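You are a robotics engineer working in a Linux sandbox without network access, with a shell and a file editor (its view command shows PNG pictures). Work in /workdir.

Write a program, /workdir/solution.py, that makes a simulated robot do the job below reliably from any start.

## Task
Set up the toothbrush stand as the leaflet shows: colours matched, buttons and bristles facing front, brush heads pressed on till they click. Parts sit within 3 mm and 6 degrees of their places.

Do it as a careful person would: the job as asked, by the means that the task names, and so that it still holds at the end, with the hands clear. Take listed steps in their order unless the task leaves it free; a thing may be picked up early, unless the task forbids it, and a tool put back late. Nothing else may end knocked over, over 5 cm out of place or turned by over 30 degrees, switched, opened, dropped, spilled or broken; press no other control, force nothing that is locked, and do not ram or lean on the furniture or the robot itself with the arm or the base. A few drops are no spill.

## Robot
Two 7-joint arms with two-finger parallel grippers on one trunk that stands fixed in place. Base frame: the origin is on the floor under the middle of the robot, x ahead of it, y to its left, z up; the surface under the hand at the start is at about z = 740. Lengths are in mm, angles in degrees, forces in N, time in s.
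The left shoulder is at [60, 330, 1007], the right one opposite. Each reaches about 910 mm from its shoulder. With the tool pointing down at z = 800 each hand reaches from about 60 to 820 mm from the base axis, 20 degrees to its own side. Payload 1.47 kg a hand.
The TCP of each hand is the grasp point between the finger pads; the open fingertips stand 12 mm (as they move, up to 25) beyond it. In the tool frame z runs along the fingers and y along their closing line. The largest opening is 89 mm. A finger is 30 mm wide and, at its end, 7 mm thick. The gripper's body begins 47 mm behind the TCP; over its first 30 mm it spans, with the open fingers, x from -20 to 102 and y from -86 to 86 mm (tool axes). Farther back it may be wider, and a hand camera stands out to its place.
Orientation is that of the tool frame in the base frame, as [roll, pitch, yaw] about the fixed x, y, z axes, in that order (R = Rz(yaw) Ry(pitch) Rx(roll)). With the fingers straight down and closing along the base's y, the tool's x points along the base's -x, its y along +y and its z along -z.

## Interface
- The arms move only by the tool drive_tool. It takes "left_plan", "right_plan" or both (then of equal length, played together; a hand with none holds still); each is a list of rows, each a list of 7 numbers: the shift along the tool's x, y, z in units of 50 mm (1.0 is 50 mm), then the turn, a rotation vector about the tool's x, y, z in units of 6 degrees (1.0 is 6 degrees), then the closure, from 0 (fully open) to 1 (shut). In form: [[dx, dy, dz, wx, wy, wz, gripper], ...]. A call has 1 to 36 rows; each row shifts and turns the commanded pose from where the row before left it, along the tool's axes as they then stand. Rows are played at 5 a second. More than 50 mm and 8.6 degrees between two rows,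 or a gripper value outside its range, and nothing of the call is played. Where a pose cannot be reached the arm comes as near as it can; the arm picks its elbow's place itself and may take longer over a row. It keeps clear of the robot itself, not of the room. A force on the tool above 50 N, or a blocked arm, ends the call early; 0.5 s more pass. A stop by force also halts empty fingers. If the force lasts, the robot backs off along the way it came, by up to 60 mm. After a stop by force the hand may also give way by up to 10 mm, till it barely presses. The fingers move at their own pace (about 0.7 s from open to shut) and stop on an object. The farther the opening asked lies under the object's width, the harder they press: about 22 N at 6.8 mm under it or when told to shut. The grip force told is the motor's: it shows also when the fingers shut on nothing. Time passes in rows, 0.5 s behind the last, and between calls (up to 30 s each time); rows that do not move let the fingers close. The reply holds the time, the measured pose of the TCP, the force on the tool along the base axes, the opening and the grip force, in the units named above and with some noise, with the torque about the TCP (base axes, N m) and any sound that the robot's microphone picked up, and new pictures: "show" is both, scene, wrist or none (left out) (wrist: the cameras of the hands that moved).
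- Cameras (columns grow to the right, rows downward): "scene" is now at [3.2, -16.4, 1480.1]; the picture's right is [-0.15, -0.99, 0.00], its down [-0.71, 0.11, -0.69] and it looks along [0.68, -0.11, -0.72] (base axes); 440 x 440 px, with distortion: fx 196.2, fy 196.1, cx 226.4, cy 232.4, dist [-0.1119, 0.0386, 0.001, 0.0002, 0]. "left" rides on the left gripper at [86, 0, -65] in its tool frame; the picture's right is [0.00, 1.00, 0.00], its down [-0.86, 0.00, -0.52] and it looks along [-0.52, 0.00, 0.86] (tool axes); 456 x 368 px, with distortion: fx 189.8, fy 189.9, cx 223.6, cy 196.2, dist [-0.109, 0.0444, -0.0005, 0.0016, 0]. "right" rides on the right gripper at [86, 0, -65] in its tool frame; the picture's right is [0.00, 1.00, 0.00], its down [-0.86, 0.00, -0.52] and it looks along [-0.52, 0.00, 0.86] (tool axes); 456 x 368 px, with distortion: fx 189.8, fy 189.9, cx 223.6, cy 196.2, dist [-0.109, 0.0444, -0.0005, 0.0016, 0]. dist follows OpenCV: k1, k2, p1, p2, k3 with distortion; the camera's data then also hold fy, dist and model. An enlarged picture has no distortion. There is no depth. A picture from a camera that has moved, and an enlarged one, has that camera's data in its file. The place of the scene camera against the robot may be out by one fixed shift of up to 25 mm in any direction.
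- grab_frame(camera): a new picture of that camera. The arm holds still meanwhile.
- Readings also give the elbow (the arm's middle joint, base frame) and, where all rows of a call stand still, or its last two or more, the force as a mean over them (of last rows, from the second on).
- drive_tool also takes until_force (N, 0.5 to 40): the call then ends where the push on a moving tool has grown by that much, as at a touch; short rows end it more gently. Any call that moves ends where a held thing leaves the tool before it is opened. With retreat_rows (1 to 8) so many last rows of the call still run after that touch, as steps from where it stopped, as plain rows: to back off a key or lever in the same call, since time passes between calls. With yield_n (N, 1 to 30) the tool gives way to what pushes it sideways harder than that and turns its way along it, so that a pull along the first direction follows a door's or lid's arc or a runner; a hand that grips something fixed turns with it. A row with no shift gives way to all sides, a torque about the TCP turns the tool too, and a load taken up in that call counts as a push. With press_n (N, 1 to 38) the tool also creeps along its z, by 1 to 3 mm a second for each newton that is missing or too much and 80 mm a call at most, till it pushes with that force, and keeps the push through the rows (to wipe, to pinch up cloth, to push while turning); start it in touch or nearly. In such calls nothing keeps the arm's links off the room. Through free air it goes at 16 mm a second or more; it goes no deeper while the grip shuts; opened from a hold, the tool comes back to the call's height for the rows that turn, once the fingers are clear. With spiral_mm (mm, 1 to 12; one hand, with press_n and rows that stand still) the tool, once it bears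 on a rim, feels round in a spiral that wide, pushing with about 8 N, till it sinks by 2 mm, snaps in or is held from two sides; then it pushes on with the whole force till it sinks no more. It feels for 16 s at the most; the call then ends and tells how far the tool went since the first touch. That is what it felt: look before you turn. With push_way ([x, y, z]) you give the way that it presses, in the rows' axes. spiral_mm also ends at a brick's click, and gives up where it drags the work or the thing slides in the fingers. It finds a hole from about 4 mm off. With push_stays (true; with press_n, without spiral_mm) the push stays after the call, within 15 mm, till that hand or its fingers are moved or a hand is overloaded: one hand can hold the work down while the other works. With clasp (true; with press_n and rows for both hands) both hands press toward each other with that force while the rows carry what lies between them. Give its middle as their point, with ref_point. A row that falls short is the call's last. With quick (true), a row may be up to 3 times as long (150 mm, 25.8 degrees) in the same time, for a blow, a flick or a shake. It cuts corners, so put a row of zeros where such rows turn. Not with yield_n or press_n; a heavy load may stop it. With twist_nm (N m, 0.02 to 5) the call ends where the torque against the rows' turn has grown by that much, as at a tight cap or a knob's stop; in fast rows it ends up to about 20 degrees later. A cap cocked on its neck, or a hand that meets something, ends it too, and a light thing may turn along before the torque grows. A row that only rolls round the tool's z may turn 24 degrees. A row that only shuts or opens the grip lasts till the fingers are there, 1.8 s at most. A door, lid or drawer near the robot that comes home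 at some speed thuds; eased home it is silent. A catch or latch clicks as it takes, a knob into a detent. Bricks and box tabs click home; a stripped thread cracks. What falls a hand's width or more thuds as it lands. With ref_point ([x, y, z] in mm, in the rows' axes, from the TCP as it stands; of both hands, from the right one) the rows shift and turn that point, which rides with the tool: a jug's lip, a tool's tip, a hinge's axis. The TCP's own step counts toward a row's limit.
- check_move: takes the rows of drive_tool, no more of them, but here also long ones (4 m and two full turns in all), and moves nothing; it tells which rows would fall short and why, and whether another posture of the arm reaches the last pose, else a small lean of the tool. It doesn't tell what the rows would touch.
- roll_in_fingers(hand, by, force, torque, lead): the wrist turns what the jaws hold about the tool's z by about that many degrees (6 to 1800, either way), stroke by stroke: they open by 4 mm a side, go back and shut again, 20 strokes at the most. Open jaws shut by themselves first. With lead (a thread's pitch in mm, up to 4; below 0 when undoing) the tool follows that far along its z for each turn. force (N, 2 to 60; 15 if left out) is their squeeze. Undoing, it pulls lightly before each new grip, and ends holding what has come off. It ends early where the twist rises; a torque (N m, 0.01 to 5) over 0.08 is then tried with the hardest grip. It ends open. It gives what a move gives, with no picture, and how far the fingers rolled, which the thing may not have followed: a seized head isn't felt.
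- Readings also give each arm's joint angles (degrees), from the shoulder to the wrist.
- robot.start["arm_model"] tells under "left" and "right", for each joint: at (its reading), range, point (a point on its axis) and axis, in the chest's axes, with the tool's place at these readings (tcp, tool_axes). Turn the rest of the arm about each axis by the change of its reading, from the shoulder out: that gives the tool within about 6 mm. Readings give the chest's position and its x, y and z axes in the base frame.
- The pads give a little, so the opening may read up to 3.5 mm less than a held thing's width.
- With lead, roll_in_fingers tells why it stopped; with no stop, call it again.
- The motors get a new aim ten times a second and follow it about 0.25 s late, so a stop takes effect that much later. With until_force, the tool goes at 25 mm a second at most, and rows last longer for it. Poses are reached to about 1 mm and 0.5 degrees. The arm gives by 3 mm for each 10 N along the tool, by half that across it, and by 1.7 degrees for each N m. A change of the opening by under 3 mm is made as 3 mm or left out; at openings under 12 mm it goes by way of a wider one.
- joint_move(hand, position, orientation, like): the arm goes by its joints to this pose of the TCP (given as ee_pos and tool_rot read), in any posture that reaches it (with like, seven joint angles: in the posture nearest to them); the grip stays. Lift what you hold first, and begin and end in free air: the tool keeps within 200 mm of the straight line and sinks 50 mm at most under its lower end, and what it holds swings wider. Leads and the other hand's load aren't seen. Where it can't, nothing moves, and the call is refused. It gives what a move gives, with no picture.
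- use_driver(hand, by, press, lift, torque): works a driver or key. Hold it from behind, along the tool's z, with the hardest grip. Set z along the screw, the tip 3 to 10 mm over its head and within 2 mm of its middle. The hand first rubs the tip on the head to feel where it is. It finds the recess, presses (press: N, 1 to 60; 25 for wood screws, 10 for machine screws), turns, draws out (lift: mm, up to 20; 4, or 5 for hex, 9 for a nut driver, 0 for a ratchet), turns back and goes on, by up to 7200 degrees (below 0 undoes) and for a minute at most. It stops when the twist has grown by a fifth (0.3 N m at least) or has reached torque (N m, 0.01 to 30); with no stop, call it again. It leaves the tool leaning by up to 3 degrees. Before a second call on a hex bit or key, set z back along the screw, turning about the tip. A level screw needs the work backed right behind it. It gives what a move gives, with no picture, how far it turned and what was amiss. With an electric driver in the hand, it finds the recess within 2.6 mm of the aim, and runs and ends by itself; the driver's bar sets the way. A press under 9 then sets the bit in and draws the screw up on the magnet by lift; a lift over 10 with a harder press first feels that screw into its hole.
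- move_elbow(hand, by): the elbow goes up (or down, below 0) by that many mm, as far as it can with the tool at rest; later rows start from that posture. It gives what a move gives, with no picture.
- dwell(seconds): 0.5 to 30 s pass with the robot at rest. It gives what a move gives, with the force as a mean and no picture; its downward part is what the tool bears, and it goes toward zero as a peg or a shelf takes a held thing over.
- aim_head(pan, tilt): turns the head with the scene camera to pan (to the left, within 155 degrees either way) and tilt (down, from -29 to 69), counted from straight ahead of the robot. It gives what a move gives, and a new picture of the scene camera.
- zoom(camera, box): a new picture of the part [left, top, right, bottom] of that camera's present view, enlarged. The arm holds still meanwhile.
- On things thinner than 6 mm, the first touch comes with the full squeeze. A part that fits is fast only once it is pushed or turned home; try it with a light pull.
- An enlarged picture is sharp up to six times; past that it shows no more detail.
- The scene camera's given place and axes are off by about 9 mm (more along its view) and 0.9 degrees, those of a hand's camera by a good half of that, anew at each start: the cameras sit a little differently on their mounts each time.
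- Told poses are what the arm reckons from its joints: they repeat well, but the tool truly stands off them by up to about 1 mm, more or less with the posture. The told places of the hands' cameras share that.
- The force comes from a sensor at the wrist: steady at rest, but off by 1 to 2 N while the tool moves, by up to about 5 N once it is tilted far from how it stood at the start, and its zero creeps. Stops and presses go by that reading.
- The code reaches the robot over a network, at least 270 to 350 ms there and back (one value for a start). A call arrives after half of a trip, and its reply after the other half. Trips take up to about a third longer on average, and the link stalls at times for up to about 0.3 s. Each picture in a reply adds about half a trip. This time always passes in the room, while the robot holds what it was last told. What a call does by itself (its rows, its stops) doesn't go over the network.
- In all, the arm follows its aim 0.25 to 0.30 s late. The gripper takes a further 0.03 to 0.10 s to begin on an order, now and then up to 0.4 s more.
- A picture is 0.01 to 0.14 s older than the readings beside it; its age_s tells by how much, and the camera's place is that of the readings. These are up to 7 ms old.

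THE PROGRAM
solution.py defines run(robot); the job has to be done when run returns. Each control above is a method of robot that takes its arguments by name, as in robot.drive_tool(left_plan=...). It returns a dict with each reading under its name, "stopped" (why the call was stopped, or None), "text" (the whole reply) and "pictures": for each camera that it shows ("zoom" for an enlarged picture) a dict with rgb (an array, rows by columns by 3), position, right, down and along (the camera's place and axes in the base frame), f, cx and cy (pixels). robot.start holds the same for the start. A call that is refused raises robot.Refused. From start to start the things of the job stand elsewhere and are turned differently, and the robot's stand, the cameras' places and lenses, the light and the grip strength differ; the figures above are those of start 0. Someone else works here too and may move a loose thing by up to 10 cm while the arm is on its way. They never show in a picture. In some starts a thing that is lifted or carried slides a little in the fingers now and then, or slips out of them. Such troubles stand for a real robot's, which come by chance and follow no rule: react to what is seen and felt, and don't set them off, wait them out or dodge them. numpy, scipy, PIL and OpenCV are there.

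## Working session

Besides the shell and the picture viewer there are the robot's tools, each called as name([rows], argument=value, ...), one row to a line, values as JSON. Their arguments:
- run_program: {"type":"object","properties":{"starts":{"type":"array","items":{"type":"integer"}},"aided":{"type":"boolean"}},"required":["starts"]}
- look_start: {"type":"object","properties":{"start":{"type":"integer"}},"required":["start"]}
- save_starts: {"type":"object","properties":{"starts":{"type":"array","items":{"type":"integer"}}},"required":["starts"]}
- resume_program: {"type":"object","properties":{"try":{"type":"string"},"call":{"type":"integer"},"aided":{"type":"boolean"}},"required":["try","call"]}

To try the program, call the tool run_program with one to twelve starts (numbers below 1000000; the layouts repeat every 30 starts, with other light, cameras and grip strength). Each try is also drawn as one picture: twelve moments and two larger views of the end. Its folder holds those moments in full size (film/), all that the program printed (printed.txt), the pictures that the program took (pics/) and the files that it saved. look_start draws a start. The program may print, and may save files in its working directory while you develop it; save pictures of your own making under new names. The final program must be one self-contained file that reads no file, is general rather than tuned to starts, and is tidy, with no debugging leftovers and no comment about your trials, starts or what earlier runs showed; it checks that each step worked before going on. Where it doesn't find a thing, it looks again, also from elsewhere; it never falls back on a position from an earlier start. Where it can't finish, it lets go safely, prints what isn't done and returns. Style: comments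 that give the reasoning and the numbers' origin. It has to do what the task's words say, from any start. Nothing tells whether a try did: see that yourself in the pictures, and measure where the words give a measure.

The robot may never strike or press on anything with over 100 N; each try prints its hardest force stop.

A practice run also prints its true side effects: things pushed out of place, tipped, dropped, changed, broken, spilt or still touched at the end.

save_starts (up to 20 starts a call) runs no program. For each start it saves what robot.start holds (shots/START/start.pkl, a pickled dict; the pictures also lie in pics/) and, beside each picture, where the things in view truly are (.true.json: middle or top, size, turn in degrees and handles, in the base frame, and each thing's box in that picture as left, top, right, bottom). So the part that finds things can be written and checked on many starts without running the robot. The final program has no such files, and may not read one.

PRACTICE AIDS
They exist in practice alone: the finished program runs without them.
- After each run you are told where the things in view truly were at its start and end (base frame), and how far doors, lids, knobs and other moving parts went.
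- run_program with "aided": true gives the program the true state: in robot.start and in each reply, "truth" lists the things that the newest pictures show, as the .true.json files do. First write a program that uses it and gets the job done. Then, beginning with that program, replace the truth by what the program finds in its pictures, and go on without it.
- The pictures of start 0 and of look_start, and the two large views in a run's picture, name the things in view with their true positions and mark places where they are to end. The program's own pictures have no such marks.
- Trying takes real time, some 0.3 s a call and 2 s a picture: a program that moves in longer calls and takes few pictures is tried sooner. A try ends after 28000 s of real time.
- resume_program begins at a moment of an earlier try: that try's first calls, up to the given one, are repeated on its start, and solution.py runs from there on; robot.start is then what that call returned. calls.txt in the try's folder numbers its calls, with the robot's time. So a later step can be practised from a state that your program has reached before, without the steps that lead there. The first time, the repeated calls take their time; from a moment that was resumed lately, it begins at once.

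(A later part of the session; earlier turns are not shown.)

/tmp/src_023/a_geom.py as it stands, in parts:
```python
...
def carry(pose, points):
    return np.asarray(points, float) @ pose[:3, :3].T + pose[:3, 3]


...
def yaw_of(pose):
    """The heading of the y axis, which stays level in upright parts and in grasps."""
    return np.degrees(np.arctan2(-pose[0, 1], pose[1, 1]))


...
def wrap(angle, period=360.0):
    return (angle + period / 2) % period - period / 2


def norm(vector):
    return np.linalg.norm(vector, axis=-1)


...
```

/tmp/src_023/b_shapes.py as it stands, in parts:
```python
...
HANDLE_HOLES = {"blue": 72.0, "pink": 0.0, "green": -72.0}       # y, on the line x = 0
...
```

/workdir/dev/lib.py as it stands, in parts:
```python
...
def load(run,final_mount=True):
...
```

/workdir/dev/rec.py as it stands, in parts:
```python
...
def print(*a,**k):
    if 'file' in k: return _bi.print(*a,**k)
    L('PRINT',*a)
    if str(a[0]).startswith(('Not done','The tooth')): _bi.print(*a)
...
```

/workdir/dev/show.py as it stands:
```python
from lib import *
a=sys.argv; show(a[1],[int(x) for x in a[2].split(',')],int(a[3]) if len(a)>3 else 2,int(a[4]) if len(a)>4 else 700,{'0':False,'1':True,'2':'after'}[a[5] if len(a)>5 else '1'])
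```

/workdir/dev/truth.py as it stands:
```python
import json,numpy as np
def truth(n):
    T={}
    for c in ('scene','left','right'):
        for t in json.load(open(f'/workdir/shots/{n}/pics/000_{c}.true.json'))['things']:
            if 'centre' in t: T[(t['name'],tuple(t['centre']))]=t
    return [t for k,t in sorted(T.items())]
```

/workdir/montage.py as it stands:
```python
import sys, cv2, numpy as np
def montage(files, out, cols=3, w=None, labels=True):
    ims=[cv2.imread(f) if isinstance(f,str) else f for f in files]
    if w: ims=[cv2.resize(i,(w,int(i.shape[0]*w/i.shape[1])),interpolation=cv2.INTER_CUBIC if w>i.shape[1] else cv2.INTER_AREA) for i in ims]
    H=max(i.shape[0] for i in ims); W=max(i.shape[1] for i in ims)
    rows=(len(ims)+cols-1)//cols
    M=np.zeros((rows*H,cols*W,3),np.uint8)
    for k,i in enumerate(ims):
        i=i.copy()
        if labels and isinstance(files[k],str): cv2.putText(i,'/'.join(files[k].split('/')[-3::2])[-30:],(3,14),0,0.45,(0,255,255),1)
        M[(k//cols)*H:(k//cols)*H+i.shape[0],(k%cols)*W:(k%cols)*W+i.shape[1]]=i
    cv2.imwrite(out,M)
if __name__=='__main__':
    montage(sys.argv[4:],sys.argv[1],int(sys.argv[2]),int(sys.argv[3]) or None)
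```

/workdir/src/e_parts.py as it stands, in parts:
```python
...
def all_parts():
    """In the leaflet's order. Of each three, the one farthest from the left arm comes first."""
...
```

```bash
cd /workdir; sed -n 1,290p src/h_job.py
```

```text
# ---------------------------------------------------------------- the job: grips

GAP = 12.0               # how far short of its first touch a carried part stops
SAG = 10.0               # how far it is allowed for to slide in the fingers on the way
TABLE_FRONT = -220.0     # the table's edge, in the stand's frame
TRAY_EDGE = 155.0        # the trays begin this far to either side


class Planner(Finder):
    def floor(self, part, pose):
        """The height of the surface that the fingers must not touch beside the part."""
        bottom = self.lowest(part.pieces, pose)
        return bottom if abs(bottom - STAND_TOP) < 4 else min(bottom, TRAY)

    def grasp(self, part, contact, attitude, width, bite):
        """The tool's pose in the part's frame, raised where the fingers would touch down."""
        tool = shift(*carry(part.pose, contact)) @ attitude @ shift(z=bite - finger_reach(width))
        lift = self.floor(part, part.pose) + 0.7 - self.lowest(finger_pieces(width), tool)
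        return inverse(part.pose) @ shift(z=max(lift, 0)) @ tool

    def crowding(self, tool, opening, cloud):
        """A cost for the hand's lack of room at a pose and on the way up from it."""
        hand = hand_pieces(round(opening))
        over_table = abs(tool[1, 3] - self.stand[1, 3]) < 60          # no tray lies before the stand
        if self.lowest(hand[2:], tool) < (TABLE + 8 if over_table else RIMS - 3):
            return np.inf
        room = min(self.room(hand, shift(z=up) @ tool, cloud) for up in (0, 15, 30, 50, 75, 100, 130))
        return 4 * ramp(room, 8, 0.5) if room > 0.5 else np.inf

    def plan(self, part, moves, opening, sliding=False):
        """Of the (cost, grasp, goals) moves, each goal a (cost, pose) pair, the easiest that
        an arm can make with room for its hand at both ends, or all along if the part is to
        slide: (arm, grasp, goal), or None."""
        cloud = self.cloud(part, part.host)
        options = []
        for arm in self.arms:
            for index, (cost, grasp, goals) in enumerate(moves):
                pick = part.pose @ grasp
                above = placed_at(pick, (*pick[:2, 3], max(CRUISE, pick[2, 3])))
                cost += arm.strain(pick) / 2 + arm.strain(above)
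                cost += ramp(arm.sign * (self.stand[1, 3] - pick[1, 3]), 0, 150)         # reaching across
                cost += 3 * sum(max(apart(pick, failed)) < 20 for failed in part.failed)
                if cost < np.inf and self.room(HAND, grasp, part.cloud) > 3:
                    for extra, goal in goals:
                        place = goal @ grasp
                        extra += abs(arm.roll(place) - arm.roll(pick)) / 200 + arm.strain(shift(z=35) @ place)
                        heapq.heappush(options, (cost + extra, len(options), False, arm, index, goal))
        at_pick, count, refusals = {}, len(options), 0
        while options and options[0][0] < np.inf and refusals < 12:
            cost, _, roomy, arm, index, goal = heapq.heappop(options)
            grasp = moves[index][1]
            pick, place = part.pose @ grasp, goal @ grasp
            if not roomy:        # the dear check is made only when the option's turn has come
                if index not in at_pick:
                    at_pick[index] = self.crowding(pick, opening, cloud)
                if at_pick[index] < np.inf:
                    count += 1
                    stops = arm.path(pick, place, 15.0) if sliding else [place]
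                    cost += at_pick[index] + max(self.crowding(stop, opening, cloud) for stop in stops)
                    heapq.heappush(options, (cost, count, True, arm, index, goal))
                continue
            self.make_way(arm)
            if abs(arm.joints[2]) > 75 or refusals == 4:
                self.straighten(arm)
            way = [shift(z=up) @ pose for pose, up in ((pick, 100), (pick, 0), (pick, 60), (place, 50), (place, 0))]
            if arm.can_follow(*way):
                return arm, grasp, goal
            refusals += 1
        return None

    def plan_home(self, part):
        period = 15 if not part.period else part.alike
        goals = [(0.0, self.seat(part) @ turn(z=yaw)) for yaw in range(0, 360, period)]
        attitude = placed_at(part.pose, (0, 0, 0))
        moves = [(cost + abs(tilt) / 10, self.grasp(part, part.contact, attitude @ facing(yaw, tilt), part.width, part.bite), goals)
                 for yaw, cost in part.grips.items() for tilt in range(-24, 25, 8)]
        return self.plan(part, moves, part.width + part.leeway + 2)

    def spot_goals(self, part, attitude):
        """(cost, pose) pairs for the part on the bare table before the stand, turned any way.
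        A hand that stands a part up leans toward its top, so that should point away from the stand."""
        cloud = self.cloud(part)
        spots = carry(self.stand, [(x, y, TABLE - STAND_TOP) for x in (-105, -135) for y in (0, -50, 50)])
        goals = []
        for (k, spot), yaw in itertools.product(enumerate(spots), range(0, 360, 30)):
            goal = shift(*spot) @ part.grounded(turn(z=yaw) @ attitude)
            cost = k / 20 + 20 * ramp(self.room(part.pieces, goal, cloud), 30, 0) ** 2
            cost += 3 * lies(goal) * ramp(goal[:3, 2] @ self.stand[:3, 0], -0.7, 0.3)
            if part.pose is None or max(apart(goal, part.pose, part.middle)) > 25:       # else nothing is gained
                goals.append((cost, goal))
        return goals

    def plan_shift(self, part, waist, leeway, quarter):
        """A move to the free table, with or without a quarter turn toward upright. The turn is
        about the closing line, with the hand tilted one way before it and the other way after."""
        attitude = placed_at(part.pose, (0, 0, 0))
        angle = quarter * (lean_of(part.pose) if lies(part.pose) else 90)
        band = part.cloud[np.abs(part.cloud[:, 2] - waist) < 12]
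        moves, widest = [], 0.0
        for heading in heading_of(part.pose) + np.arange(0, 1 if lies(part.pose) else 360, 90):
            closing = turn(z=heading)[:3, 1]
            goals = self.spot_goals(part, turn(*-angle * closing) @ attitude)
            width = np.ptp(carry(attitude, band) @ closing)
            widest = max(widest, width)
            for tilt, flip in itertools.product(np.arange(-16, 17, 8) * (1 if quarter else 2), (0, 180)):
                tool = facing(heading, tilt + (45 - angle) * quarter) @ turn(z=flip)
                grasp = self.grasp(part, (0, 0, waist), tool, width, 9.0)
                # After the turn the fingers must not reach below the part either.
                rest = goals[0][1]
                sunk = TABLE + 0.7 - self.lowest(finger_pieces(width), rest @ grasp)
                moves.append((abs(tilt - 3) / 20, inverse(rest) @ shift(z=max(sunk, 0)) @ rest @ grasp, goals))
        choice = self.plan(part, moves, widest + leeway + 2)
        return choice and (*choice, np.ptp(band @ choice[1][:3, 1]), leeway)

    def plan_rescue(self, part):
        """Stands a fallen part up or, where that is out of reach, first lays it elsewhere:
        (arm, grasp, goal, width across the grip, leeway), or None."""
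        ways = [(part.waists[0], 12, True)] if lean_of(part.pose) > UPRIGHT else []
        ways += [(waist, leeway, False) for leeway in (12, 6) for waist in part.waists]
        return next(filter(None, (self.plan_shift(part, *way) for way in ways)), None)

    def plan_shove(self, part):
        """The shut fingertips push the part along the ground, toward where it has more room."""
        body, cloud = carry(part.pose, part.cloud), self.cloud(part)
        floor, middle = self.floor(part, part.pose), body.mean(0)
        cloud = cloud[cloud[:, 2] > floor + 2]
        walls, sunk = KDTree(cloud), self.room([STAND_BODY], self.stand, body)

        def freedom(step):
            return np.minimum(walls.query(body + step)[0], 40).mean()

        def can_slide(step):
            """Not into anything, not toward the table's edge and not over a tray's rim."""
            before, after = (carry(inverse(self.stand), points) for points in (body, body + step))
            reach = np.abs(before[:, 1])
            return (self.room(part.pieces, shift(*step) @ part.pose, cloud) > -2.5
                    and self.room([STAND_BODY], self.stand, body + step) > min(sunk, 0) - 1
                    and after[:, 0].min() > TABLE_FRONT + 30
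                    and (reach.mean() > TRAY_EDGE or np.abs(after[:, 1]).max() < max(reach.max() + 2, TRAY_EDGE)))

        moves = []
        for heading in [*yaw_of(self.stand) + np.arange(0, 360, 45), *heading_of(part.pose) + np.array([0, 180])]:
            ahead, left = turn(z=heading)[:3, :2].T
            steps = list(itertools.takewhile(can_slide, np.outer(np.arange(5, 71, 5), ahead)))
            goals = [(loss / 4, shift(*step) @ part.pose) for step in steps[:3:-3]
                     for loss in [freedom(0) - freedom(step)] if loss < 0]
            along, across = (body - middle) @ ahead, (body - middle) @ left
            # As high as will not tip it over, so as to pass over a tray's rim.
            height = np.clip(body[along < along.min() + 3, 2].mean() - 2, floor + 2, floor + 12)
            for aside in (0, -8, 8, across[along.argmin()]) if goals else ():
                behind = middle + aside * left + (along[np.abs(across - aside) < 15].min() - 22) * ahead
                for yaw, tilt in itertools.product(range(0, 360, 45), (0, -15, 15, -30, 30)):
                    tool = shift(*behind) @ facing(heading + yaw, tilt) @ shift(z=-finger_reach(0))
                    tool = shift(z=height - self.lowest(finger_pieces(0), tool)) @ tool
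                    if self.room(finger_pieces(0), tool, body) > 1:
                        moves.append((abs(aside) / 8 + abs(tilt) / 20, inverse(part.pose) @ tool, goals))
        return self.plan(part, moves, 0, sliding=True)


# ---------------------------------------------------------------- the job: steps

class Job(Planner):
    def approach(self, arm, part, grasp, opening, wary):
        """Looks at the part from just above the grip. True if it lies as planned for."""
        planned = part.pose
        tool = planned @ grasp
        top = carry(planned, part.points)[:, 2].max()
        above = shift(z=top + 18 - self.lowest(finger_pieces(opening), tool)) @ tool
        arm.closure = 1 - opening / FULL_OPENING
        part.failed.append(tool)                 # until it has worked
        if wary:
            self.travel(arm, placed_at(above, (*above[:2, 3], max(above[2, 3], self.route(arm, above)[-2][2, 3]))))
            if not self.all_in_place(arm, planned[:3, 3]):
                part.failed.pop()
                self.survey_near(planned[:3, 3])
                if not part.sure or apart(planned, part.pose, part.middle)[0] > 10:
                    raise Setback("it has been moved")
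                return False
        self.travel(arm, above)
        views = [arm.look(carry(planned, part.points), 14)]
        if not self.confirm(part, views, reach=5.0):
            part.upset = True
            raise Setback("it is no longer where it was")
        part.failed.pop()
        self.face(part, views)
        self.ground(part, views[0])
        distance, angle = apart(planned, part.pose, grasp[:3, 3])
        return distance < 6 and angle < 12

    def descend(self, arm, part, grasp):
        """Lowers the fingers to the part, gently enough to stop at whatever is in their way."""
        tool = part.pose @ grasp
        part.failed.append(tool)
        if not arm.can_follow(tool, shift(z=60) @ tool):             # from the posture it now has
            raise Setback("out of reach")
        self.follow(arm, [placed_at(tool, (*tool[:2, 3], arm.aim[2, 3] - 5))])
        if arm.move(tool, step=4, until_force=4) and arm.tool[2, 3] - tool[2, 3] > max(2.5, part.bite / 2):
            part.upset = not part.latched
            raise Setback("the fingers met something")

    def pick(self, arm, part, grasp, width):
        self.descend(arm, part, grasp)
        arm.grip(0)
        # The pads give by up to 3.5 mm. Too wide, they have a rim between them as well.
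        if not -3.5 - width / 20 < arm.opening - width < 2.2 + width / 30:
            part.upset = not part.latched
            raise Setback("the fingers closed on something else")
        part.failed.pop()
        held = inverse(arm.tool) @ part.pose
        arm.load, arm.held = part, shift(y=-carry(held, part.contact)[1]) @ held   # the fingers centre it
        arm.taken, arm.gripped, arm.sag = arm.held, arm.opening, SAG
        part.pose, part.sure = None, False

    def in_hand(self, arm, view, jolted=False):
        """Measures the held part again. One view hardly tells a slide from a swing; a
        hanging part slides, never upward, and swings only if it has met something. Returns
        False if it is nowhere near where it should be."""
        part, taken = arm.load, view.tool @ arm.taken
        about = placed_at(turn(z=yaw_of(view.tool)), carry(view.tool, (0, 0, finger_reach(arm.opening) - 8)))
        swing = 3.0 if jolted or isinstance(part, Pan) else 0.3
        spreads = (1.0 if swing > 1 else 0.3, 0.2, 3, 0.3, swing, 2 if isinstance(part, Handle) else 0.2)
        best, seen = 0.0, False
        for slide, angle in ((0, 0), (5, 0), (10, 0), (16, 0), (2, 8), (2, -8), (10, 8), (10, -8)):
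            start = about @ shift(z=-slide) @ turn(y=angle) @ inverse(about) @ taken
            wider = np.maximum(spreads, (0, 0, 0, 0, abs(angle) / 2, 0))
            pose, found = fit(part.pieces, start, [view], wider, 3, self.others(), about)
            seen |= found > 0.25
            rise = (carry(pose, part.contact) - carry(taken, part.contact))[2]
            # A large change needs better evidence than a small one.
            gain = 0.3 if angle and swing < 1 else 0.15
            if rise < 3 and found > (max(best + gain, 0.55) if slide else 0.35):
                best, arm.held = found, inverse(view.tool) @ pose
            if best > 0.75:
                break
        return seen

    def aim_at_seat(self, arm, part, goal, jolted):
        """Measures the held part and its place in one picture, so that the errors of arm and
        camera drop out. Returns the tool's pose that puts the part in its place."""
        pose = arm.tool @ arm.held
        lower = part.points[part.points[:, 2] < part.contact[2] + 10]
        mouth = shift(*-part.travel * self.way(part)) @ goal
        points = np.vstack([carry(pose, lower), carry(pose, [part.contact]), mouth[:3, 3]]
                           + ([goal[:3, 3] - 12 * UP] if part.host else []))
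        view = arm.look(points, 12 if part.host else 22)
        if not self.in_hand(arm, view, jolted):
            raise Setback(SLID)
        others = self.others(part.host) + [(part.pieces, view.tool @ arm.held)]
        if part.host:
            host = part.host
            about = placed_at(host.pose, goal[:3, 3])
            pose, found = fit(host.pieces, host.pose, [view], (1.5, 1.5, 0.2, 0.2, 0.2, 0.5), 2.5, others, about)
            if found > 0.3:
                host.pose = pose
            seat = self.seat(part)
        else:
            about = shift(*mouth[:3, 3])
            stand, found = fit(self.top, self.stand, [view], (0.7, 0.7, 0.1, 0.01, 0.01, 0.1), 1.5, others, about)
            seat = self.seat(part, stand if found > 0.3 else self.stand)
        spin = yaw_of(view.tool @ arm.held) - yaw_of(seat)
        spin -= wrap(spin, part.alike) if part.period else 0
        return seat @ turn(z=spin) @ inverse(arm.held)

    def insert(self, arm, part, goal):
        for attempt, offset in enumerate(part.tries):
            if attempt in (0, 1, 5):
                seated = self.aim_at_seat(arm, part, goal, jolted=attempt > 0)
            tool = shift(*carry(turn(z=yaw_of(seated)), offset)) @ seated
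            # Corrections under 0.7 mm are ignored by an arm at rest, so they are made on the way.
            for gap in (8, 5, 2):
                self.follow(arm, [shift(*-(part.travel + gap) * self.way(part)) @ tool], step=5, trust=0.5)
            if self.push_home(arm, part, tool):
                return
        self.stand_sure = False
        raise Setback("it does not go in")

    def push_home(self, arm, part, seated):
        """Feeds the held part in until the tool is at `seated` and returns True, or backs out."""
        way = self.way(part)

        def remaining():
            return (seated[:3, 3] - arm.tool[:3, 3]) @ way

        def feed():
            before = np.inf
            while 1.2 < remaining() < before - 1.5:          # a brush with the wall may stop it too
                before = remaining()
                self.check_hold(arm, arm.move(shift(*part.excess * way) @ seated, step=1.0, until_force=part.push))
```

```bash
cd /workdir; sed -n 290,530p src/h_job.py; cat src/i_run.py
```

```text
        outside = remaining() > part.travel
        feed()
        for _ in range(2):
            # Held askew, the pan binds in its slot. Let go, it settles on the slot's floor.
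            if isinstance(part, Pan) and 1.5 < remaining() < part.travel - 35:
                arm.grip(arm.opening + 8)
                arm.grip(0)
                seated = shift(*remaining() * way) @ arm.aim
                feed()
        if isinstance(part, Head):
            # The shaft binds 12.5 mm short of home. A head that sinks freely has missed it.
            if (7 if outside else -np.inf) < remaining() < 15:
                self.click(arm, part, seated)
                return True
        elif remaining() < part.slack:
            return True
        self.follow(arm, [shift(*-(part.travel + GAP - remaining()) * way) @ arm.aim], step=8)
        return False

    def click(self, arm, head, seated):
        """Presses harder each time until the catch is heard; a needlessly hard press makes the
        stand chatter. Arm and fingers give 0.65 mm for each newton."""
        arm.heard = ""
        for force in (14, 19, 25):
            goal = shift(z=-5 - 0.8 * force) @ seated
            step = norm(goal[:3, 3] - arm.aim[:3, 3]) / 35                # in a single call
            self.check_hold(arm, arm.move(goal, step=step, until_force=force))
            head.latched = head.latched or "snap" in arm.heard or "click" in arm.heard
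            if head.latched:
                break
        self.twist(arm, head)

    def twist(self, arm, part):
        """Turns the held part in its seat to face front. A handle turns with its head."""
        pose = arm.tool @ arm.held
        spin = turn(z=-self.heading_error(part, pose))
        if isinstance(part, Head):
            part.host.pose = part.host.pose @ spin
        self.follow(arm, [pose @ spin @ inverse(pose) @ arm.aim])

    def check_hold(self, arm, stopped):
        if stopped and (DROPPED in stopped or SLID in stopped):
            raise Setback(stopped)

    def release(self, arm, leeway):
        """Lets go, rises and looks whether the part has stayed as it was held."""
        part = arm.load
        part.pose, part.sure = arm.tool @ arm.held, True
        arm.load = None
        arm.grip(arm.opening + leeway)
        top = carry(part.pose, part.points)[:, 2].max()
        rise = top + 18 - self.lowest(finger_pieces(arm.opening), arm.tool)
        self.follow(arm, [shift(z=rise) @ arm.aim], step=15)
        view = self.look_at_stand(arm) if isinstance(part, Pan) else arm.look(carry(part.pose, part.points), 14)
        if not self.confirm(part, [view]):
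            part.upset = True
            raise Setback("it did not stay")

    def set_down(self, arm, goal):
        """Carries the held part to a resting pose on the table and lowers it till it bears,
        which may be sooner or later than expected if it has slid or swung."""
        part = arm.load
        self.travel(arm, shift(z=GAP + arm.sag) @ goal @ inverse(arm.held))
        self.in_hand(arm, arm.look(carry(arm.tool @ arm.held, part.points), 12))
        tool = goal @ inverse(arm.held)
        bottom = shift(z=TABLE - 3 - self.lowest(finger_pieces(arm.opening), tool)) @ tool
        self.check_hold(arm, arm.move(shift(z=8) @ tool, step=4, until_force=4)
                        or arm.move(bottom, step=1.0, until_force=2.5))
        arm.held = inverse(arm.tool) @ placed_at(goal, (*(arm.tool @ arm.held)[:2, 3], goal[2, 3]))
        self.release(arm, 16)

    def shove(self, part, arm, grasp, goal):
        arm.closure = 1.0
        self.travel(arm, shift(z=30) @ part.pose @ grasp)
        self.descend(arm, part, grasp)
        self.stand_sure = not arm.move(goal @ grasp, step=3, until_force=4)
        part.pose, part.upset = placed_at(part.pose, (arm.tool @ inverse(grasp))[:3, 3]), True
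        self.recover()

    def rescue(self, part):
        """Brings a fallen or hemmed-in part a step nearer to standing free on the table. It is
        shoved to another spot where no grip is found, and after every two grips that failed."""
        for _ in range(4):
            choice = self.plan_rescue(part)
            if choice is None or len(part.failed) % 3 == 2:
                push = self.plan_shove(part)
                if push:
                    return self.shove(part, *push)
            if choice is None:
                part.upset = True
                raise Setback("it lies where the fingers have no room")
            arm, grasp, goal, width, leeway = choice
            if self.approach(arm, part, grasp, width + leeway, wary=False):
                break
        self.pick(arm, part, grasp, width)
        self.set_down(arm, goal)

    def fetch(self, part):
        """Grips the part so that it can go home. Returns the arm and the pose it is to take."""
        for attempt in range(4):
            choice = self.plan_home(part)
            if choice is None:
                part.hemmed = not self.has_entered(part, part.pose)
                raise Setback("no grip suits both its place and its seat")
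            arm, grasp, goal = choice
            if self.approach(arm, part, grasp, part.width + part.leeway, wary=attempt == 0):
                break
        self.pick(arm, part, grasp, part.width)
        return arm, goal

    def bring_home(self, part):
        seated = self.is_seated(part)
        arm, goal = self.fetch(part)
        way, left = self.way(part), self.short_of_seat(part, arm.tool @ arm.held)
        if seated:
            self.twist(arm, part)
            part.askew += 0.5                    # lest an error of measuring keep it going
        elif left < part.travel - 2:
            if not self.push_home(arm, part, shift(*left * way) @ arm.tool):
                self.insert(arm, part, goal)
        else:
            self.travel(arm, shift(*-(part.travel + GAP) * way) @ goal @ inverse(arm.held))
            self.insert(arm, part, goal)
        self.release(arm, part.leeway)

    def put_aside(self, arm):
        part, grasp = arm.load, inverse(arm.held)
        pose, cloud = arm.tool @ arm.held, self.cloud()
        attitude = turn(z=yaw_of(pose)) if lean_of(pose) < UPRIGHT else placed_at(pose, (0, 0, 0))
        goals = [(cost + arm.strain(goal @ grasp) + apart(goal, pose)[1] / 100, goal)
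                 for cost, goal in self.spot_goals(part, attitude)]
        goals = [(cost + min(self.crowding(goal @ grasp, arm.opening + 16, cloud), 10), goal)
                 for cost, goal in heapq.nsmallest(18, goals, key=lambda option: option[0])]
        self.set_down(arm, min(goals, key=lambda option: option[0])[1])

    def recover(self):
        """Empties and raises the hands after a setback."""
        for arm in self.arms:
            part = arm.load
            if part and arm.opening > 1:
                # At worst it now hangs by its upper end.
                top = carry(arm.tool @ arm.held, part.points)[:, 2].max()
                arm.gripped, arm.sag = arm.opening, top - self.lowest(finger_pieces(arm.opening), arm.tool)
                self.attempt(part.name, self.put_aside, arm)
            if arm.load:
                part.pose, part.upset, arm.load = arm.tool @ arm.held, True, None
                arm.grip(arm.opening + 16)
            elif arm.closure == 1 and arm.opening > 1:
                arm.grip(arm.opening + 16)
            high = placed_at(arm.aim, (*arm.aim[:2, 3], CRUISE))
            for _ in range(8):                   # at a joint's limit a call gains only part of the way
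                if arm.tool[2, 3] < CRUISE - 10:
                    arm.move(high, step=15)

    def attempt(self, name, action, *arguments):
        """Runs an action and tells whether it went through. Fits to pictures that show too
        little end in a ValueError."""
        try:
            action(*arguments)
        except (Setback, self.robot.Refused, ValueError) as setback:
            print(f"{name}: {setback}")
            return False
        return True

    def advance(self, part):
        """Takes the next step that brings the part toward its place."""
        if not self.stand_sure:
            self.look_at_stand(self.busy_arm())
        elif not part.sure:
            self.find(part)
        elif part.upset or not (part.faced or lean_of(part.pose) > UPRIGHT):
            self.close_look(part)
        elif lean_of(part.pose) > UPRIGHT or part.hemmed:
            part.hemmed = False
            self.rescue(part)
        elif not self.at_home(part):
            if part.hood and part.hood.done:
                part.hood.done = False
                self.put_aside(self.fetch(part.hood)[0])
            self.bring_home(part)
            if isinstance(part, Handle):         # its button may have been on the far side
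                self.check(part)
        else:
            part.done = True

    def install(self, part):
        """Works on a part until it is in its place, and tells whether it is."""
        setbacks = 0
        try:
            for _ in range(40):
                if part.done or setbacks > 7:
                    break
                if not self.attempt(part.name, self.advance, part):
                    setbacks += 1
                    self.recover()
        except Lost as lost:
            print(f"{part.name}: {lost}")
        return part.done

    def review(self, part):
        """Checks a finished part and strikes it off if it is out of place. A part that bears
        another is hidden and cannot have left its seat. But a handle may have turned; with its
        head on, it is turned back by the head."""
        covered = any(other.base is part and self.is_seated(other) for other in self.parts)
        if not part.done or (covered and not isinstance(part, Handle)):
            return
        before = part.pose
        if not self.attempt(part.name, self.check, part) or (covered and not self.is_seated(part)):
            part.pose, part.sure = before, True
        elif part.head and part.head.done:
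            part.head.pose = part.head.pose @ turn(z=yaw_of(part.pose) - yaw_of(before))
            part.head.done = self.at_home(part.head)
        else:
            part.done = self.at_home(part)

    def work(self):
        stuck = set()
        for part in self.parts:
            if not part.done and isinstance(part, (Head, Hood)):
                self.review(part.host.host or part.host)
            for needed in part.bases() + [part]:
                if needed in stuck or not self.install(needed):
                    stuck.add(needed)
                    break

    def prepare(self):
        for arm in self.arms:
            self.follow(arm, [placed_at(arm.tool, (*arm.tool[:2, 3], 1080)), placed_at(arm.tool, arm.park[:3, 3])])
            arm.straighten()
        self.stand = self.find_stand(self.arms[0])
        for arm in self.arms[::-1]:
            self.calibrate(arm, first=arm is self.arms[1])
            self.survey(-10, 290 * arm.sign)
def run(robot):
    job = Job(robot)
    if any(job.attempt("getting ready", job.prepare) for _ in range(3)):
        for _ in range(3):
            job.work()
            for part in job.parts:
                job.review(part)
            if all(part.done for part in job.parts):
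                break
        job.recover()
        for arm in job.arms:
            job.attempt("parking", job.straighten, arm)
    undone = [part.name for part in job.parts if not part.done]
    print("Not done: " + ", ".join(undone) if undone else "The toothbrush stand is set up.")
```

```bash
cd /workdir/dev; export OMP_NUM_THREADS=1; python3 show.py 024_start38 80,81,97,98 2 600 0; ls ../runs | tail -15; cat t20.py; cat lib.py
```

```text
023_start42
023_start6
023_start7
023_start8
023_start9
024_start31
024_start33
024_start36
024_start38
024_start40
024_start43
024_start44
024_start60
024_start62
024_start67
from plansim import *
def desc(job,p,c):
    if not c: return 'NONE'
    arm,g,goal=c[:3]; pick=p.pose@g
    return '%s grasp z%.0f yaw %.0f tilt %.0f goal %s lean %.0f %s'%(arm.side,carry(g,(0,0,12))[2],yaw_of(pick),180-lean_of(pick),np.round(carry(inverse(job.stand)@goal,p.middle)),lean_of(goal),np.round(c[3:]))
def state(run,name,k):
    d=pickle.load(open(f'/workdir/runs/{run}/rec.pkl','rb')); job=setup(4)
    restore(job,[s for s in d['states'] if name in s[0]][k][2]); return job
if __name__=='__main__':
  for run,name,k,who in (('020_start5','pink handle',1,5),('020_start12','beaker',0,2),('020_start12','sand timer',1,2)):
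    job=state(run,name,k); p=job.parts[who]; print(p.name,np.round(carry(inverse(job.stand)@p.pose,[(0,0,0),(0,0,p.height)])).tolist())
    t=time.time(); print(' rescue',desc(job,p,job.plan_rescue(p)),'%.1f'%(time.time()-t))
    t=time.time(); print(' shove',desc(job,p,job.plan_shove(p)),'%.1f'%(time.time()-t))
import glob,sys,pickle,time
sys.path.insert(0,'/workdir'); sys.path.insert(0,'/workdir/dev')
for _p in sorted(glob.glob('/workdir/src/*.py')): exec(compile(open(_p).read(),_p,'exec'))
from montage import montage
from truth import truth
np.set_printoptions(suppress=True,precision=2,linewidth=200)
class FakeArm:
    def __init__(s,side): s.side=side; s.load=None; s.mount=np.eye(4); s.bias=np.eye(4); s.centring=np.eye(4); s.offset=np.zeros(3); s.white=np.array([1.08,1,.92])
    read=Arm.read
def old_views(run,arms):
    out=[]
    for s in pickle.load(open(f'/workdir/runs/{run}_start4/shots.pkl','rb')):
        a=arms[s['hand']]; a.read(s['r']); v=View(s['pic'],a); v.tag=s['tag']; out.append(v)
    return out
def draw(view,items,others=(),k=2,text=''):
    im=cv2.resize((np.clip(view.rgb,0,1)**.75*255).astype(np.uint8)[...,::-1].copy(),None,fx=k,fy=k,interpolation=cv2.INTER_CUBIC)
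    for pieces,pose in items:
        o=Outline(pieces,pose,view,others)
        for p in view.pixels(o.points,o.local): cv2.circle(im,tuple(np.round(((p+.5)*k-.5)*16).astype(int)),16,(0,255,255),-1,cv2.LINE_AA,4)
    cv2.putText(im,text,(3,18),0,.6,(255,255,0),2)
    return im
def six(p): return np.r_[p[:3,3],rotation_of(p)]
class FakeRobot:
    Refused=KeyError
    def __init__(s,n=4): s.start=pickle.load(open(f'/workdir/shots/{n}/start.pkl','rb'))
def load(run,final_mount=True):
    d=pickle.load(open(sorted(glob.glob(f'/workdir/runs/{run}*/rec.pkl')+glob.glob(f'/workdir/runs/{run}/rec.pkl'),key=len)[0],'rb'))
    sc=Scene(FakeRobot()) if 'Job' not in globals() else Job(FakeRobot())
    arms={a.side:a for a in sc.arms}; V=[]
    for h in arms: arms[h].mount=d['mounts'][h]
    sc.stand=d['stand']
    for h,a in arms.items():
        if 'white' in d['views'][0]: continue
        a.white=np.ones(3); ws=[]
        for r in [r for r in d['views'][1:18] if r['side']==h][:5]:
            a.tool=r['tool']; a.bias=d['views'][17]['state']['arms'][int(h=='left')][1]; a.opening=r['opening']
            v=View({**r['pic'],'rgb':cv2.imdecode(r['pic']['rgb'],1)},a)
            w=np.median(sample(v.rgb,v.pixels(carry(d['views'][17]['state']['stand'],PLAIN_SPOTS))),0); ws.append(w/w.mean())
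        a.white=np.mean(ws,0) if ws else np.array([1.08,1,.92])
    for r in d['views']:
        a=arms[r['side']]; a.white=r.get('white',a.white)
        if 'white' not in r: r['tool']=placed_at(r['tool'],r['tool'][:3,3]+carry(r['bias'],r['pic']['position'])-carry(r['tool']@inverse(r['state']['arms'][int(r['side']=='left')][7]) if len(r['state']['arms'][0])>7 else r['tool'],CAMERA_PLACE))
        a=arms[r['side']]; a.tool=r['tool']; a.bias=r.get('bias',np.eye(4)); a.opening=r['opening']; a.load=r['state']['arms'][int(r['side']=='left')][2] is not None
        v=View({**r['pic'],'rgb':cv2.imdecode(r['pic']['rgb'],1)},a); v.n=len(V); V.append(v)
    return sc,V,d
def restore(sc,st):
    sc.stand=st['stand']
    for p,s in zip(sc.parts,st['parts']): p.pose,p.sure,p.faced,p.done,p.upset,p.found,p.latched=(*s,1.0,False)[:7]
    for a,s in zip(sc.arms,st['arms']):
        a.mount,a.bias,l,a.held,a.tool,a.aim,a.opening=s[:7]; a.load=None if l is None else sc.parts[l]
def show(run,ns,cols=2,width=700,overlay=True,out='tmp/t.png'):
    sc,V,d=load(run); ims=[]
    for n in ns:
        v=V[n]; st=d['views'][n]['state']
        nxt=d['views'][n+1]['state'] if n+1<len(V) else d['final']
        restore(sc,nxt if overlay=='after' else st)
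        for a in sc.arms: a.mount=d['mounts'][a.side]
        items=[(p.pieces,p.pose) for p in sc.placed()]+[(sc.top,sc.stand)]
        if v.arm.load: items.append((v.arm.load.pieces,v.tool@v.arm.held))
        im=draw(v,items if overlay else [],[([STAND_BODY],sc.stand)],k=2,text=''); f=f'/tmp/v{n}.png'; cv2.imwrite(f,im); ims.append(f)
    import subprocess; subprocess.run(['python3','/workdir/montage.py','/workdir/'+out,str(cols),str(width)]+ims)
```

View /workdir/tmp/t.png

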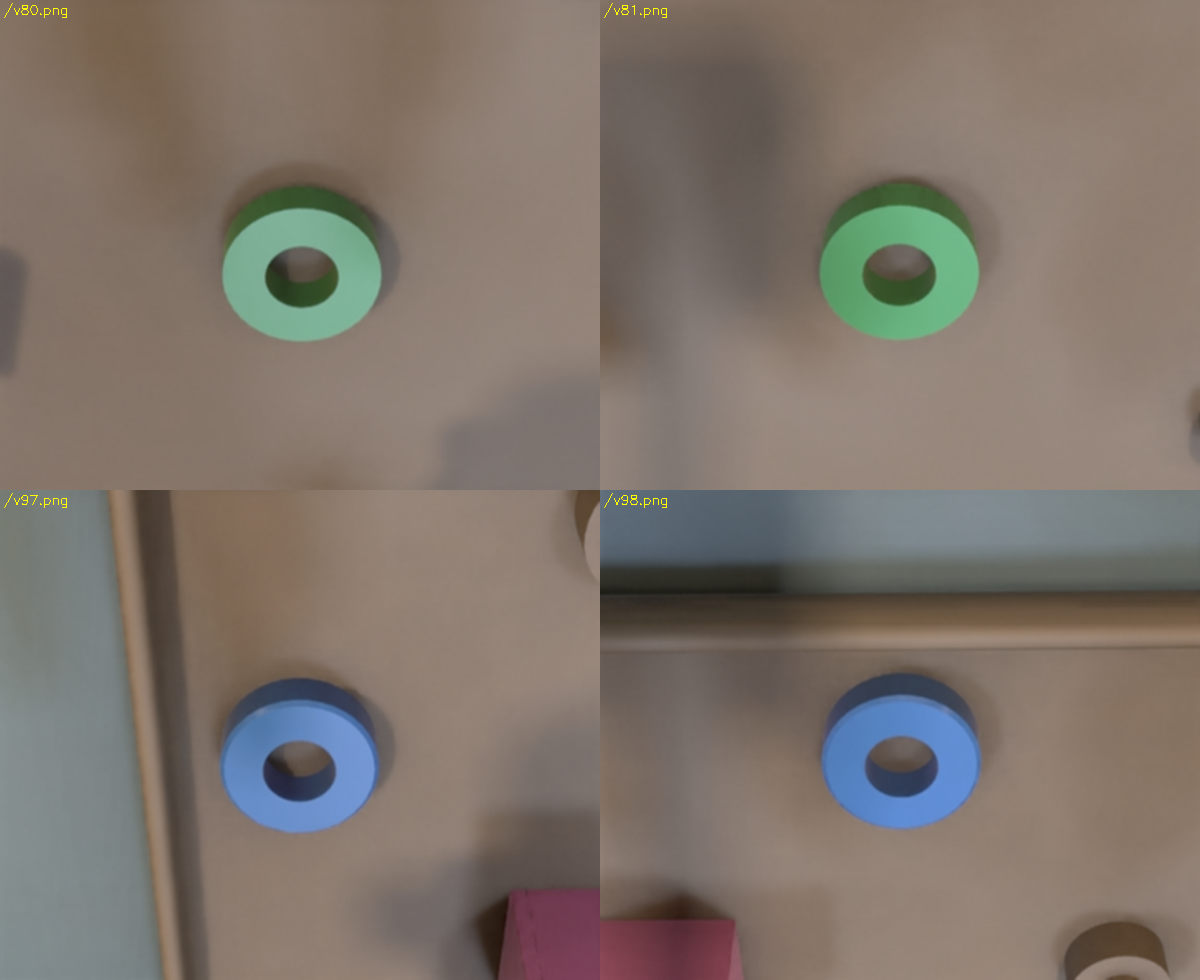

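```bash
cd /workdir; ls runs/024_start60; cat dev/rec.py; tail -30 runs/024_start60/log.txt | cut -c1-250
```

```text
calls.txt
film
film.png
log.txt
pics
printed.txt
rec.pkl
solution.py
import pickle as _pickle, time as _time, traceback as _tb, copy as _copy, re as _re
np.set_printoptions(suppress=True,linewidth=200,precision=2)
_VIEWS=[]; _STATES=[]; _LOG=open('log.txt','w'); _G=dict(n=0,depth=0,truth=[],t=0,job=None)
def L(*a): print('  '*_G['depth']+' '.join(str(x) for x in a),file=_LOG,flush=True)
import builtins as _bi
def print(*a,**k):
    if 'file' in k: return _bi.print(*a,**k)
    L('PRINT',*a)
    if str(a[0]).startswith(('Not done','The tooth')): _bi.print(*a)
def six(p): return None if p is None else np.r_[p[:3,3],rotation_of(p)]
def _state():
    j=_G['job']
    return dict(stand=j.stand,parts=[(p.pose,p.sure,p.faced,p.done,p.upset,p.found,p.latched) for p in j.parts],arms=[(a.mount,a.bias,j.parts.index(a.load) if a.load else None,a.held,a.tool,a.aim,a.opening,a.centring,a.offset.copy(),a.white.copy()) for a in j.arms])
_oldinit=View.__init__
def _init(self,picture,arm):
    _oldinit(self,picture,arm); self.n=len(_VIEWS)
    _VIEWS.append(dict(pic={**picture,'rgb':cv2.imencode('.png',picture['rgb'])[1]},side=arm.side,tool=arm.tool.copy(),opening=arm.opening,mount=arm.mount.copy(),bias=arm.bias,white=arm.white.copy(),state=_state(),truth=_G['truth'],call=_G['n']))
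    L('view',self.n,'call',_G['n'])
View.__init__=_init
def _save(**kw):
    j=_G['job']; _pickle.dump(dict(views=_VIEWS,mounts={a.side:a.mount for a in j.arms},stand=j.stand,final=_state(),states=_STATES,**kw),open('rec.pkl','wb'))
class _Proxy:
    def __init__(s,r): s.r=r; s.start=r.start; s.Refused=r.Refused
    def __getattr__(s,name):
        def call(**kw):
            _G['n']+=1
            if _G['n']>_G.get('calls',1400): raise RuntimeError('too many calls')
            out=getattr(s.r,name)(**kw)
            _G['t']=out.get('t',_G['t'])
            if out.get('truth'):
                t=out['truth']; _G['truth']=t['things'] if isinstance(t,dict) else t
            if name=='check_move':
                if 'fall short' in out['text']: L('#',_G['n'],'check:',out['text'][:200].replace('\n',' | '))
            elif name!='zoom':
                side=kw.get('hand') or ('left' if 'left_plan' in kw else 'right')
                opts={k:v for k,v in kw.items() if k in('until_force','press_n','spiral_mm')}
                extra=[l for l in out['text'].split('\n') if not _re.match(r'(t:|left_|right_|left joints|right joints|chest|head pan|stopped|truth|$)',l)]
                L('#',_G['n'],'t',_G['t'],name[:5],side[0],len(kw.get(side+'_plan',[])),opts or '',np.array(out[side+'_ee_pos']),'F',np.array(out[side+'_force']),'w',out[side+'_gripper_width'],_re.sub(r'\(\w+ hand\): the force on the tool changed.*|; the commanded.*','',out['stopped'] or ''),' | '.join(extra)[:300])
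            return out
        return call
_NAMES={'pan':'drip pan','tube':'paste tube','timer':'sand timer','beaker':'beaker','handle':'toothbrush handle','ring':'name ring','head':'brush head','hood':'bristle hood'}
def _true(part,pose):
    if pose is None or not _G['truth']: return ''
    key=_NAMES[type(part).__name__.lower()]; c=carry(pose,part.middle)
    ts=[t for t in _G['truth'] if key in t['name'] and 'centre' in t]
    if not ts: return 'true: -'
    t=min(ts,key=lambda t:norm(np.array(t['centre'])-c))
    return 'mine-true %s dyaw %.1f tilt %s'%(c-t['centre'],wrap(yaw_of(pose)-t['yaw']-90),t['tilt'])
def _fmt(x):
    if isinstance(x,np.ndarray) and x.shape==(4,4): return str(six(x))
    if isinstance(x,Part): return x.name
    if isinstance(x,Arm): return x.side
    if isinstance(x,View): return 'v%d'%x.n
    if isinstance(x,(list,tuple)): return '('+','.join(_fmt(y) for y in x[:5])+')'
    if isinstance(x,float): return '%.2f'%x
    return str(x)[:60]
def _trace(name,args=True,after=None):
    old=getattr(Job,name)
    def new(self,*a,**k):
        L('>',name,*([_fmt(x) for x in a] if args else [_fmt(x) for x in a if isinstance(x,(Part,Arm))])); _G['depth']+=1; t0=_time.process_time()
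        try: out=old(self,*a,**k)
        except Exception as e:
            _G['depth']-=1; L('<',name,'RAISED',repr(e)); raise
        _G['depth']-=1; dt=_time.process_time()-t0
        extra=after(self,*a) if after else ''
        if out is not None or extra or dt>3: L('<',name,_fmt(out),extra,'cpu %.1f'%dt if dt>1 else '')
        return out
    setattr(Job,name,new)
def _pp(self,part,*a,**k):
    return '' if part.pose is None else 'pose %s yaw %.1f f%.2f %s'%(six(part.pose),yaw_of(part.pose),part.found*part.sure,_true(part,part.pose))
def _rel(self,part,*a):
    return '' if part.pose is None else 'off seat %s | off home %s'%(six(inverse(self.seat(part))@part.pose),six(inverse(self.stand@part.home)@part.pose))
for _n,_a,_f in (('install',1,None),('find',1,None),('survey',1,None),('seek',0,_pp),('confirm',0,_pp),('approach',0,None),('pick',0,lambda s,arm,*a:'held %s'%six(arm.held)),
        ('in_hand',0,lambda s,arm,v,*a:'held %s %s'%(six(arm.held),_true(arm.load,v.tool@arm.held))),('aim_at_seat',0,None),('insert',0,None),('click',0,None),('release',0,None),('at_home',0,_rel),('plan',0,None),
        ('calibrate',1,lambda s,arm:'mount %s bias %s stand %s centring %.2f'%(six(arm.mount),six(arm.bias),six(s.stand),arm.centring[1,3])),('rescue',0,None),('shove',0,None),('plan_shift',1,None),('put_aside',0,None),('check',0,None),('review',0,None),('twist',0,None),('push_home',0,None),('recover',0,None),('inspect',0,None),('close_look',0,None),('all_in_place',0,None),('ground',0,_pp),('set_down',0,None),('straighten',0,None),('look_at_stand',0,lambda s,arm:str(six(s.stand)))):
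    if hasattr(Job,_n): _trace(_n,_a,_f)
_oldfit=fit
def fit(*a,**k):
    pose,found=_oldfit(*a,**k); _G['found']=found
    if _G.get('fits'): L('fit',six(inverse(a[1])@pose),'%.2f'%found)
    return pose,found
def _loud(name):
    old=getattr(Job,name)
    def new(self,*a,**k):
        was=_G.get('fits'); _G['fits']=1
        try: return old(self,*a,**k)
        finally: _G['fits']=was
    setattr(Job,name,new)
_loud('aim_at_seat'); _loud('confirm')
_oldjob=Job.__init__
def _jinit(self,robot): _G['job']=self; _oldjob(self,_Proxy(robot))
Job.__init__=_jinit
_oldinstall=Job.install
def _install(self,part):
    if part.done: return True
    _STATES.append((part.name,_G['n'],_state(),[(a.closure,{k:v for k,v in a.lens.items() if k!='rgb'}) for a in self.arms])); return _oldinstall(self,part)
Job.install=_install
_oldsurvey=Job.survey
def _survey(self,*a):
    _G['surveys']=_G.get('surveys',0)+1
    if _G['surveys']>_G.get('max',36): raise RuntimeError('too many surveys')
    return _oldsurvey(self,*a)
Job.survey=_survey
def _verdict(robot):
    t=robot.grab_frame(camera='scene').get('truth')
    if not t: return
    T=[x for x in (t['things'] if isinstance(t,dict) else t) if 'centre' in x]; j=_G['job']
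    W={'Pan':(-10,0,753),'Tube':(64,86,826),'Timer':(64,26,806),'Beaker':(64,-54,819),'Handle':(0,0,840),'Ring':(0,0,895.5),'Head':(-2,0,934),'Hood':(-4,0,960.5)}
    rows=[]
    for p in j.parts:
        k=type(p).__name__; w=np.array(W[k],float); w[1]+=HANDLE_HOLES.get(p.name.split()[0],0); w=carry(j.stand,w-(0,0,781))
        ts=[x for x in T if _NAMES[k.lower()] in x['name']]
        if not ts: rows.append((p,None,None)); continue
        x=min(ts,key=lambda x:norm(x['centre']-w)); rows.append((p,x['centre']-w,x))
    off=np.median([r[1] for r in rows if r[1] is not None and norm(r[1])<8] or [np.zeros(3)],0)*(1,1,0); bad=[]
    for p,e,x in rows:
        if e is None: bad.append(p.name+' unseen'); continue
        yaw=wrap(x['yaw']+90-yaw_of(j.stand),p.alike) if p.period else 0
        if norm(e-off)>2.4 or abs(yaw)>4.5 or x['tilt']>4.5: bad.append('%s %s yaw %.0f tilt %s'%(p.name,np.round(e-off),yaw,x['tilt']))
    L('VERDICT','; '.join(bad) or 'OK')
_oldrun=globals().get('run')
def run(robot):
    try: _oldrun(robot)
    except Exception as e: _bi.print(repr(e)); L(_tb.format_exc())
    try: _verdict(robot)
    except Exception as e: L('verdict failed',repr(e))
    _save(); L('cpu',_time.process_time(),'t',_G['t'])
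    # 753 t 1339.0 drive l 4  [ 584.8  -35.8 1056.1] F [-0.5  0.6  0.8] w 30.4  
    view 164 call 754
    > confirm pink hood
      fit [ 0.3  -0.43  1.1   0.01 -0.01  0.49] 1.00
    < confirm True pose [571.72 -36.31 948.51   0.01  -0.01   0.74] yaw 0.7 f1.00 mine-true [-1.28 -1.31 -0.09] dyaw -179.3 tilt 0 
    > at_home pink hood
    < at_home True off seat [ 0.3  -0.43  1.1   0.08 -0.04  0.46] | off home [-0.17  0.51  0.11  0.01 -0.01  0.28] 
  > at_home pink hood
  < at_home True off seat [ 0.3  -0.43  1.1   0.08 -0.04  0.46] | off home [-0.17  0.51  0.11  0.01 -0.01  0.28] 
> review blue hood
  > check blue hood
    # 756 t 1341.8 drive l 4  [ 583.9   36.5 1056.5] F [-0.2  0.5  0.5] w 30.4  
    view 165 call 757
    > confirm blue hood
      fit [ 0.51  0.67  0.35 -0.02 -0.02  0.24] 1.00
    < confirm True pose [571.42  36.01 947.64  -0.02  -0.02  -0.05] yaw -0.0 f1.00 mine-true [-0.59  0.01 -0.96] dyaw 180.0 tilt 2 
    > at_home blue hood
    < at_home True off seat [ 0.51  0.67  0.36  0.15 -0.07  0.04] | off home [ 0.11  0.83 -0.76 -0.02 -0.02 -0.51] 
  > at_home blue hood
  < at_home True off seat [ 0.51  0.67  0.36  0.15 -0.07  0.04] | off home [ 0.11  0.83 -0.76 -0.02 -0.02 -0.51] 
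> recover
> straighten right
  # 758 t 1343.8 drive r 3  [ 349.8 -450.9 1079.4] F [-0.7 -0.2 -0.1] w 70.9  
  # 759 t 1345.5 joint r 0  [ 350.2 -450.2 1079.9] F [-0.2 -0.2 -0.2] w 70.9  
> straighten left
  # 760 t 1349.3 drive l 14  [ 351.1  451.2 1080.2] F [0.1 0.6 0.3] w 30.4  
  # 761 t 1350.9 joint l 0  [ 350.2  449.7 1080.5] F [-0.3  0.7  0.2] w 30.4  
PRINT The toothbrush stand is set up.
VERDICT green hood [-0.  0. -1.] yaw 1 tilt 5
cpu 84.210341043 t 1350.9
```

```bash
cd /workdir/dev; cat > ends.py <<'E'
from lib import *
import collections
W={'Pan':(-10,0,753),'Tube':(64,86,826),'Timer':(64,26,806),'Beaker':(64,-54,819),'Handle':(0,0,840),'Ring':(0,0,895.5),'Head':(-2,0,934),'Hood':(-4,0,960.5)}
N={'Pan':'drip pan','Tube':'paste tube','Timer':'sand timer','Beaker':'beaker','Handle':'toothbrush handle','Ring':'name ring','Head':'brush head','Hood':'bristle hood'}
parts=all_parts(); S=collections.defaultdict(list)
for f in sorted(sum((glob.glob(f'/workdir/runs/{r}_start*/rec.pkl') for r in sys.argv[1].split(',')),[])):
    try: d=pickle.load(open(f,'rb'))
    except Exception: continue
    if not all(s[3] for s in d['final']['parts']): continue
    seen={}
    for v in d['views'][-22:]:
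        for x in v['truth']:
            if 'centre' in x: seen[(x['name'],round(x['centre'][1]/30))]=x
    T=list(seen.values()); st=d['stand']; line=[]
    for p in parts:
        k=type(p).__name__; w=np.array(W[k],float); w[1]+=HANDLE_HOLES.get(p.name.split()[0],0); w=carry(st,w-(0,0,781))
        ts=[x for x in T if N[k] in x['name']]
        if not ts: continue
        x=min(ts,key=lambda x:norm(x['centre']-w))
        if norm(x['centre']-w)>10: continue
        yaw=wrap(x['yaw']+90-yaw_of(st),p.alike) if p.period else 0
        S[k].append((x['tilt'],yaw,*(x['centre']-w)))
        if k=='Hood': line.append('%s/%.0f'%(x['tilt'],yaw))
    print(f.split('/')[-2],' '.join(line),end=' | ')
print()
for k,v in S.items():
    v=np.array(v,float); print(k,len(v),'tilt',dict(sorted(collections.Counter(v[:,0].astype(int).tolist()).items())),'yaw',dict(sorted(collections.Counter(np.abs(v[:,1]).round().astype(int).tolist()).items())),'sd',v[:,2:].std(0),'mean',v[:,2:].mean(0))
E
export OMP_NUM_THREADS=1; python3 ends.py 019,020,021,022,023,024
```

```text
019_start1 3/1 5/-1 2/0 | 019_start4 1/1 0/2 1/-1 | 019_start6 3/1 0/-0 1/1 | 019_start7 2/0 0/1 3/1 | 019_start8 2/2 1/-0 1/-0 | 019_start9 1/2 3/1 1/1 | 020_start1 2/-1 3/0 3/0 | 020_start10 4/1 0/0 2/1 | 020_start14 1/3 4/1 2/0 | 020_start2 2/-0 2/-1 2/1 | 020_start3 3/0 3/0 1/2 | 021_start5 2/-0 4/-0 0/1 | 023_start11 0/2 0/1 2/2 | 023_start35 0/2 0/1 0/2 | 023_start4 0/1 0/-0 0/-0 | 023_start42 2/1 0/0 1/0 | 023_start7 2/2 0/2 0/3 | 023_start9 0/1 0/2 0/2 | 024_start31 0/3 0/1 0/2 | 024_start33 0/2 0/3 0/3 | 024_start38 1/0 0/1 1/1 | 024_start40 2/-0 0/-0 3/-0 | 024_start43 4/1 2/-0 0/-0 | 024_start44 0/2 0/-1 0/-0 | 024_start60 5/1 0/-0 2/-0 | 024_start62 4/1 1/-0 3/-0 | 024_start67 1/1 0/1 0/2 | 
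Pan 27 tilt {0: 27} yaw {0: 27} sd [1.48 1.05 0.  ] mean [-0.44  0.41 -0.  ]
Tube 27 tilt {0: 27} yaw {0: 22, 1: 4, 9: 1} sd [1.2  1.12 0.  ] mean [-0.32  0.24 -0.  ]
Timer 27 tilt {0: 27} yaw {0: 27} sd [1.39 1.   0.  ] mean [ 0.03  0.2  -0.  ]
Beaker 27 tilt {0: 27} yaw {0: 27} sd [1.4  1.11 0.  ] mean [-0.07  0.31 -0.  ]
Handle 81 tilt {0: 81} yaw {0: 44, 1: 31, 2: 6} sd [1.26 1.   0.  ] mean [-0.37  0.06 -0.  ]
Ring 81 tilt {0: 76, 180: 5} yaw {0: 81} sd [1.36 0.96 0.49] mean [-0.42  0.07  0.09]
Head 81 tilt {0: 81} yaw {0: 45, 1: 36} sd [1.26 1.   0.19] mean [-0.38  0.08  0.04]
Hood 81 tilt {0: 34, 1: 14, 2: 16, 3: 10, 4: 5, 5: 2} yaw {0: 29, 1: 31, 2: 16, 3: 5} sd [1.36 1.1  0.31] mean [-0.16  0.03  0.43]
```

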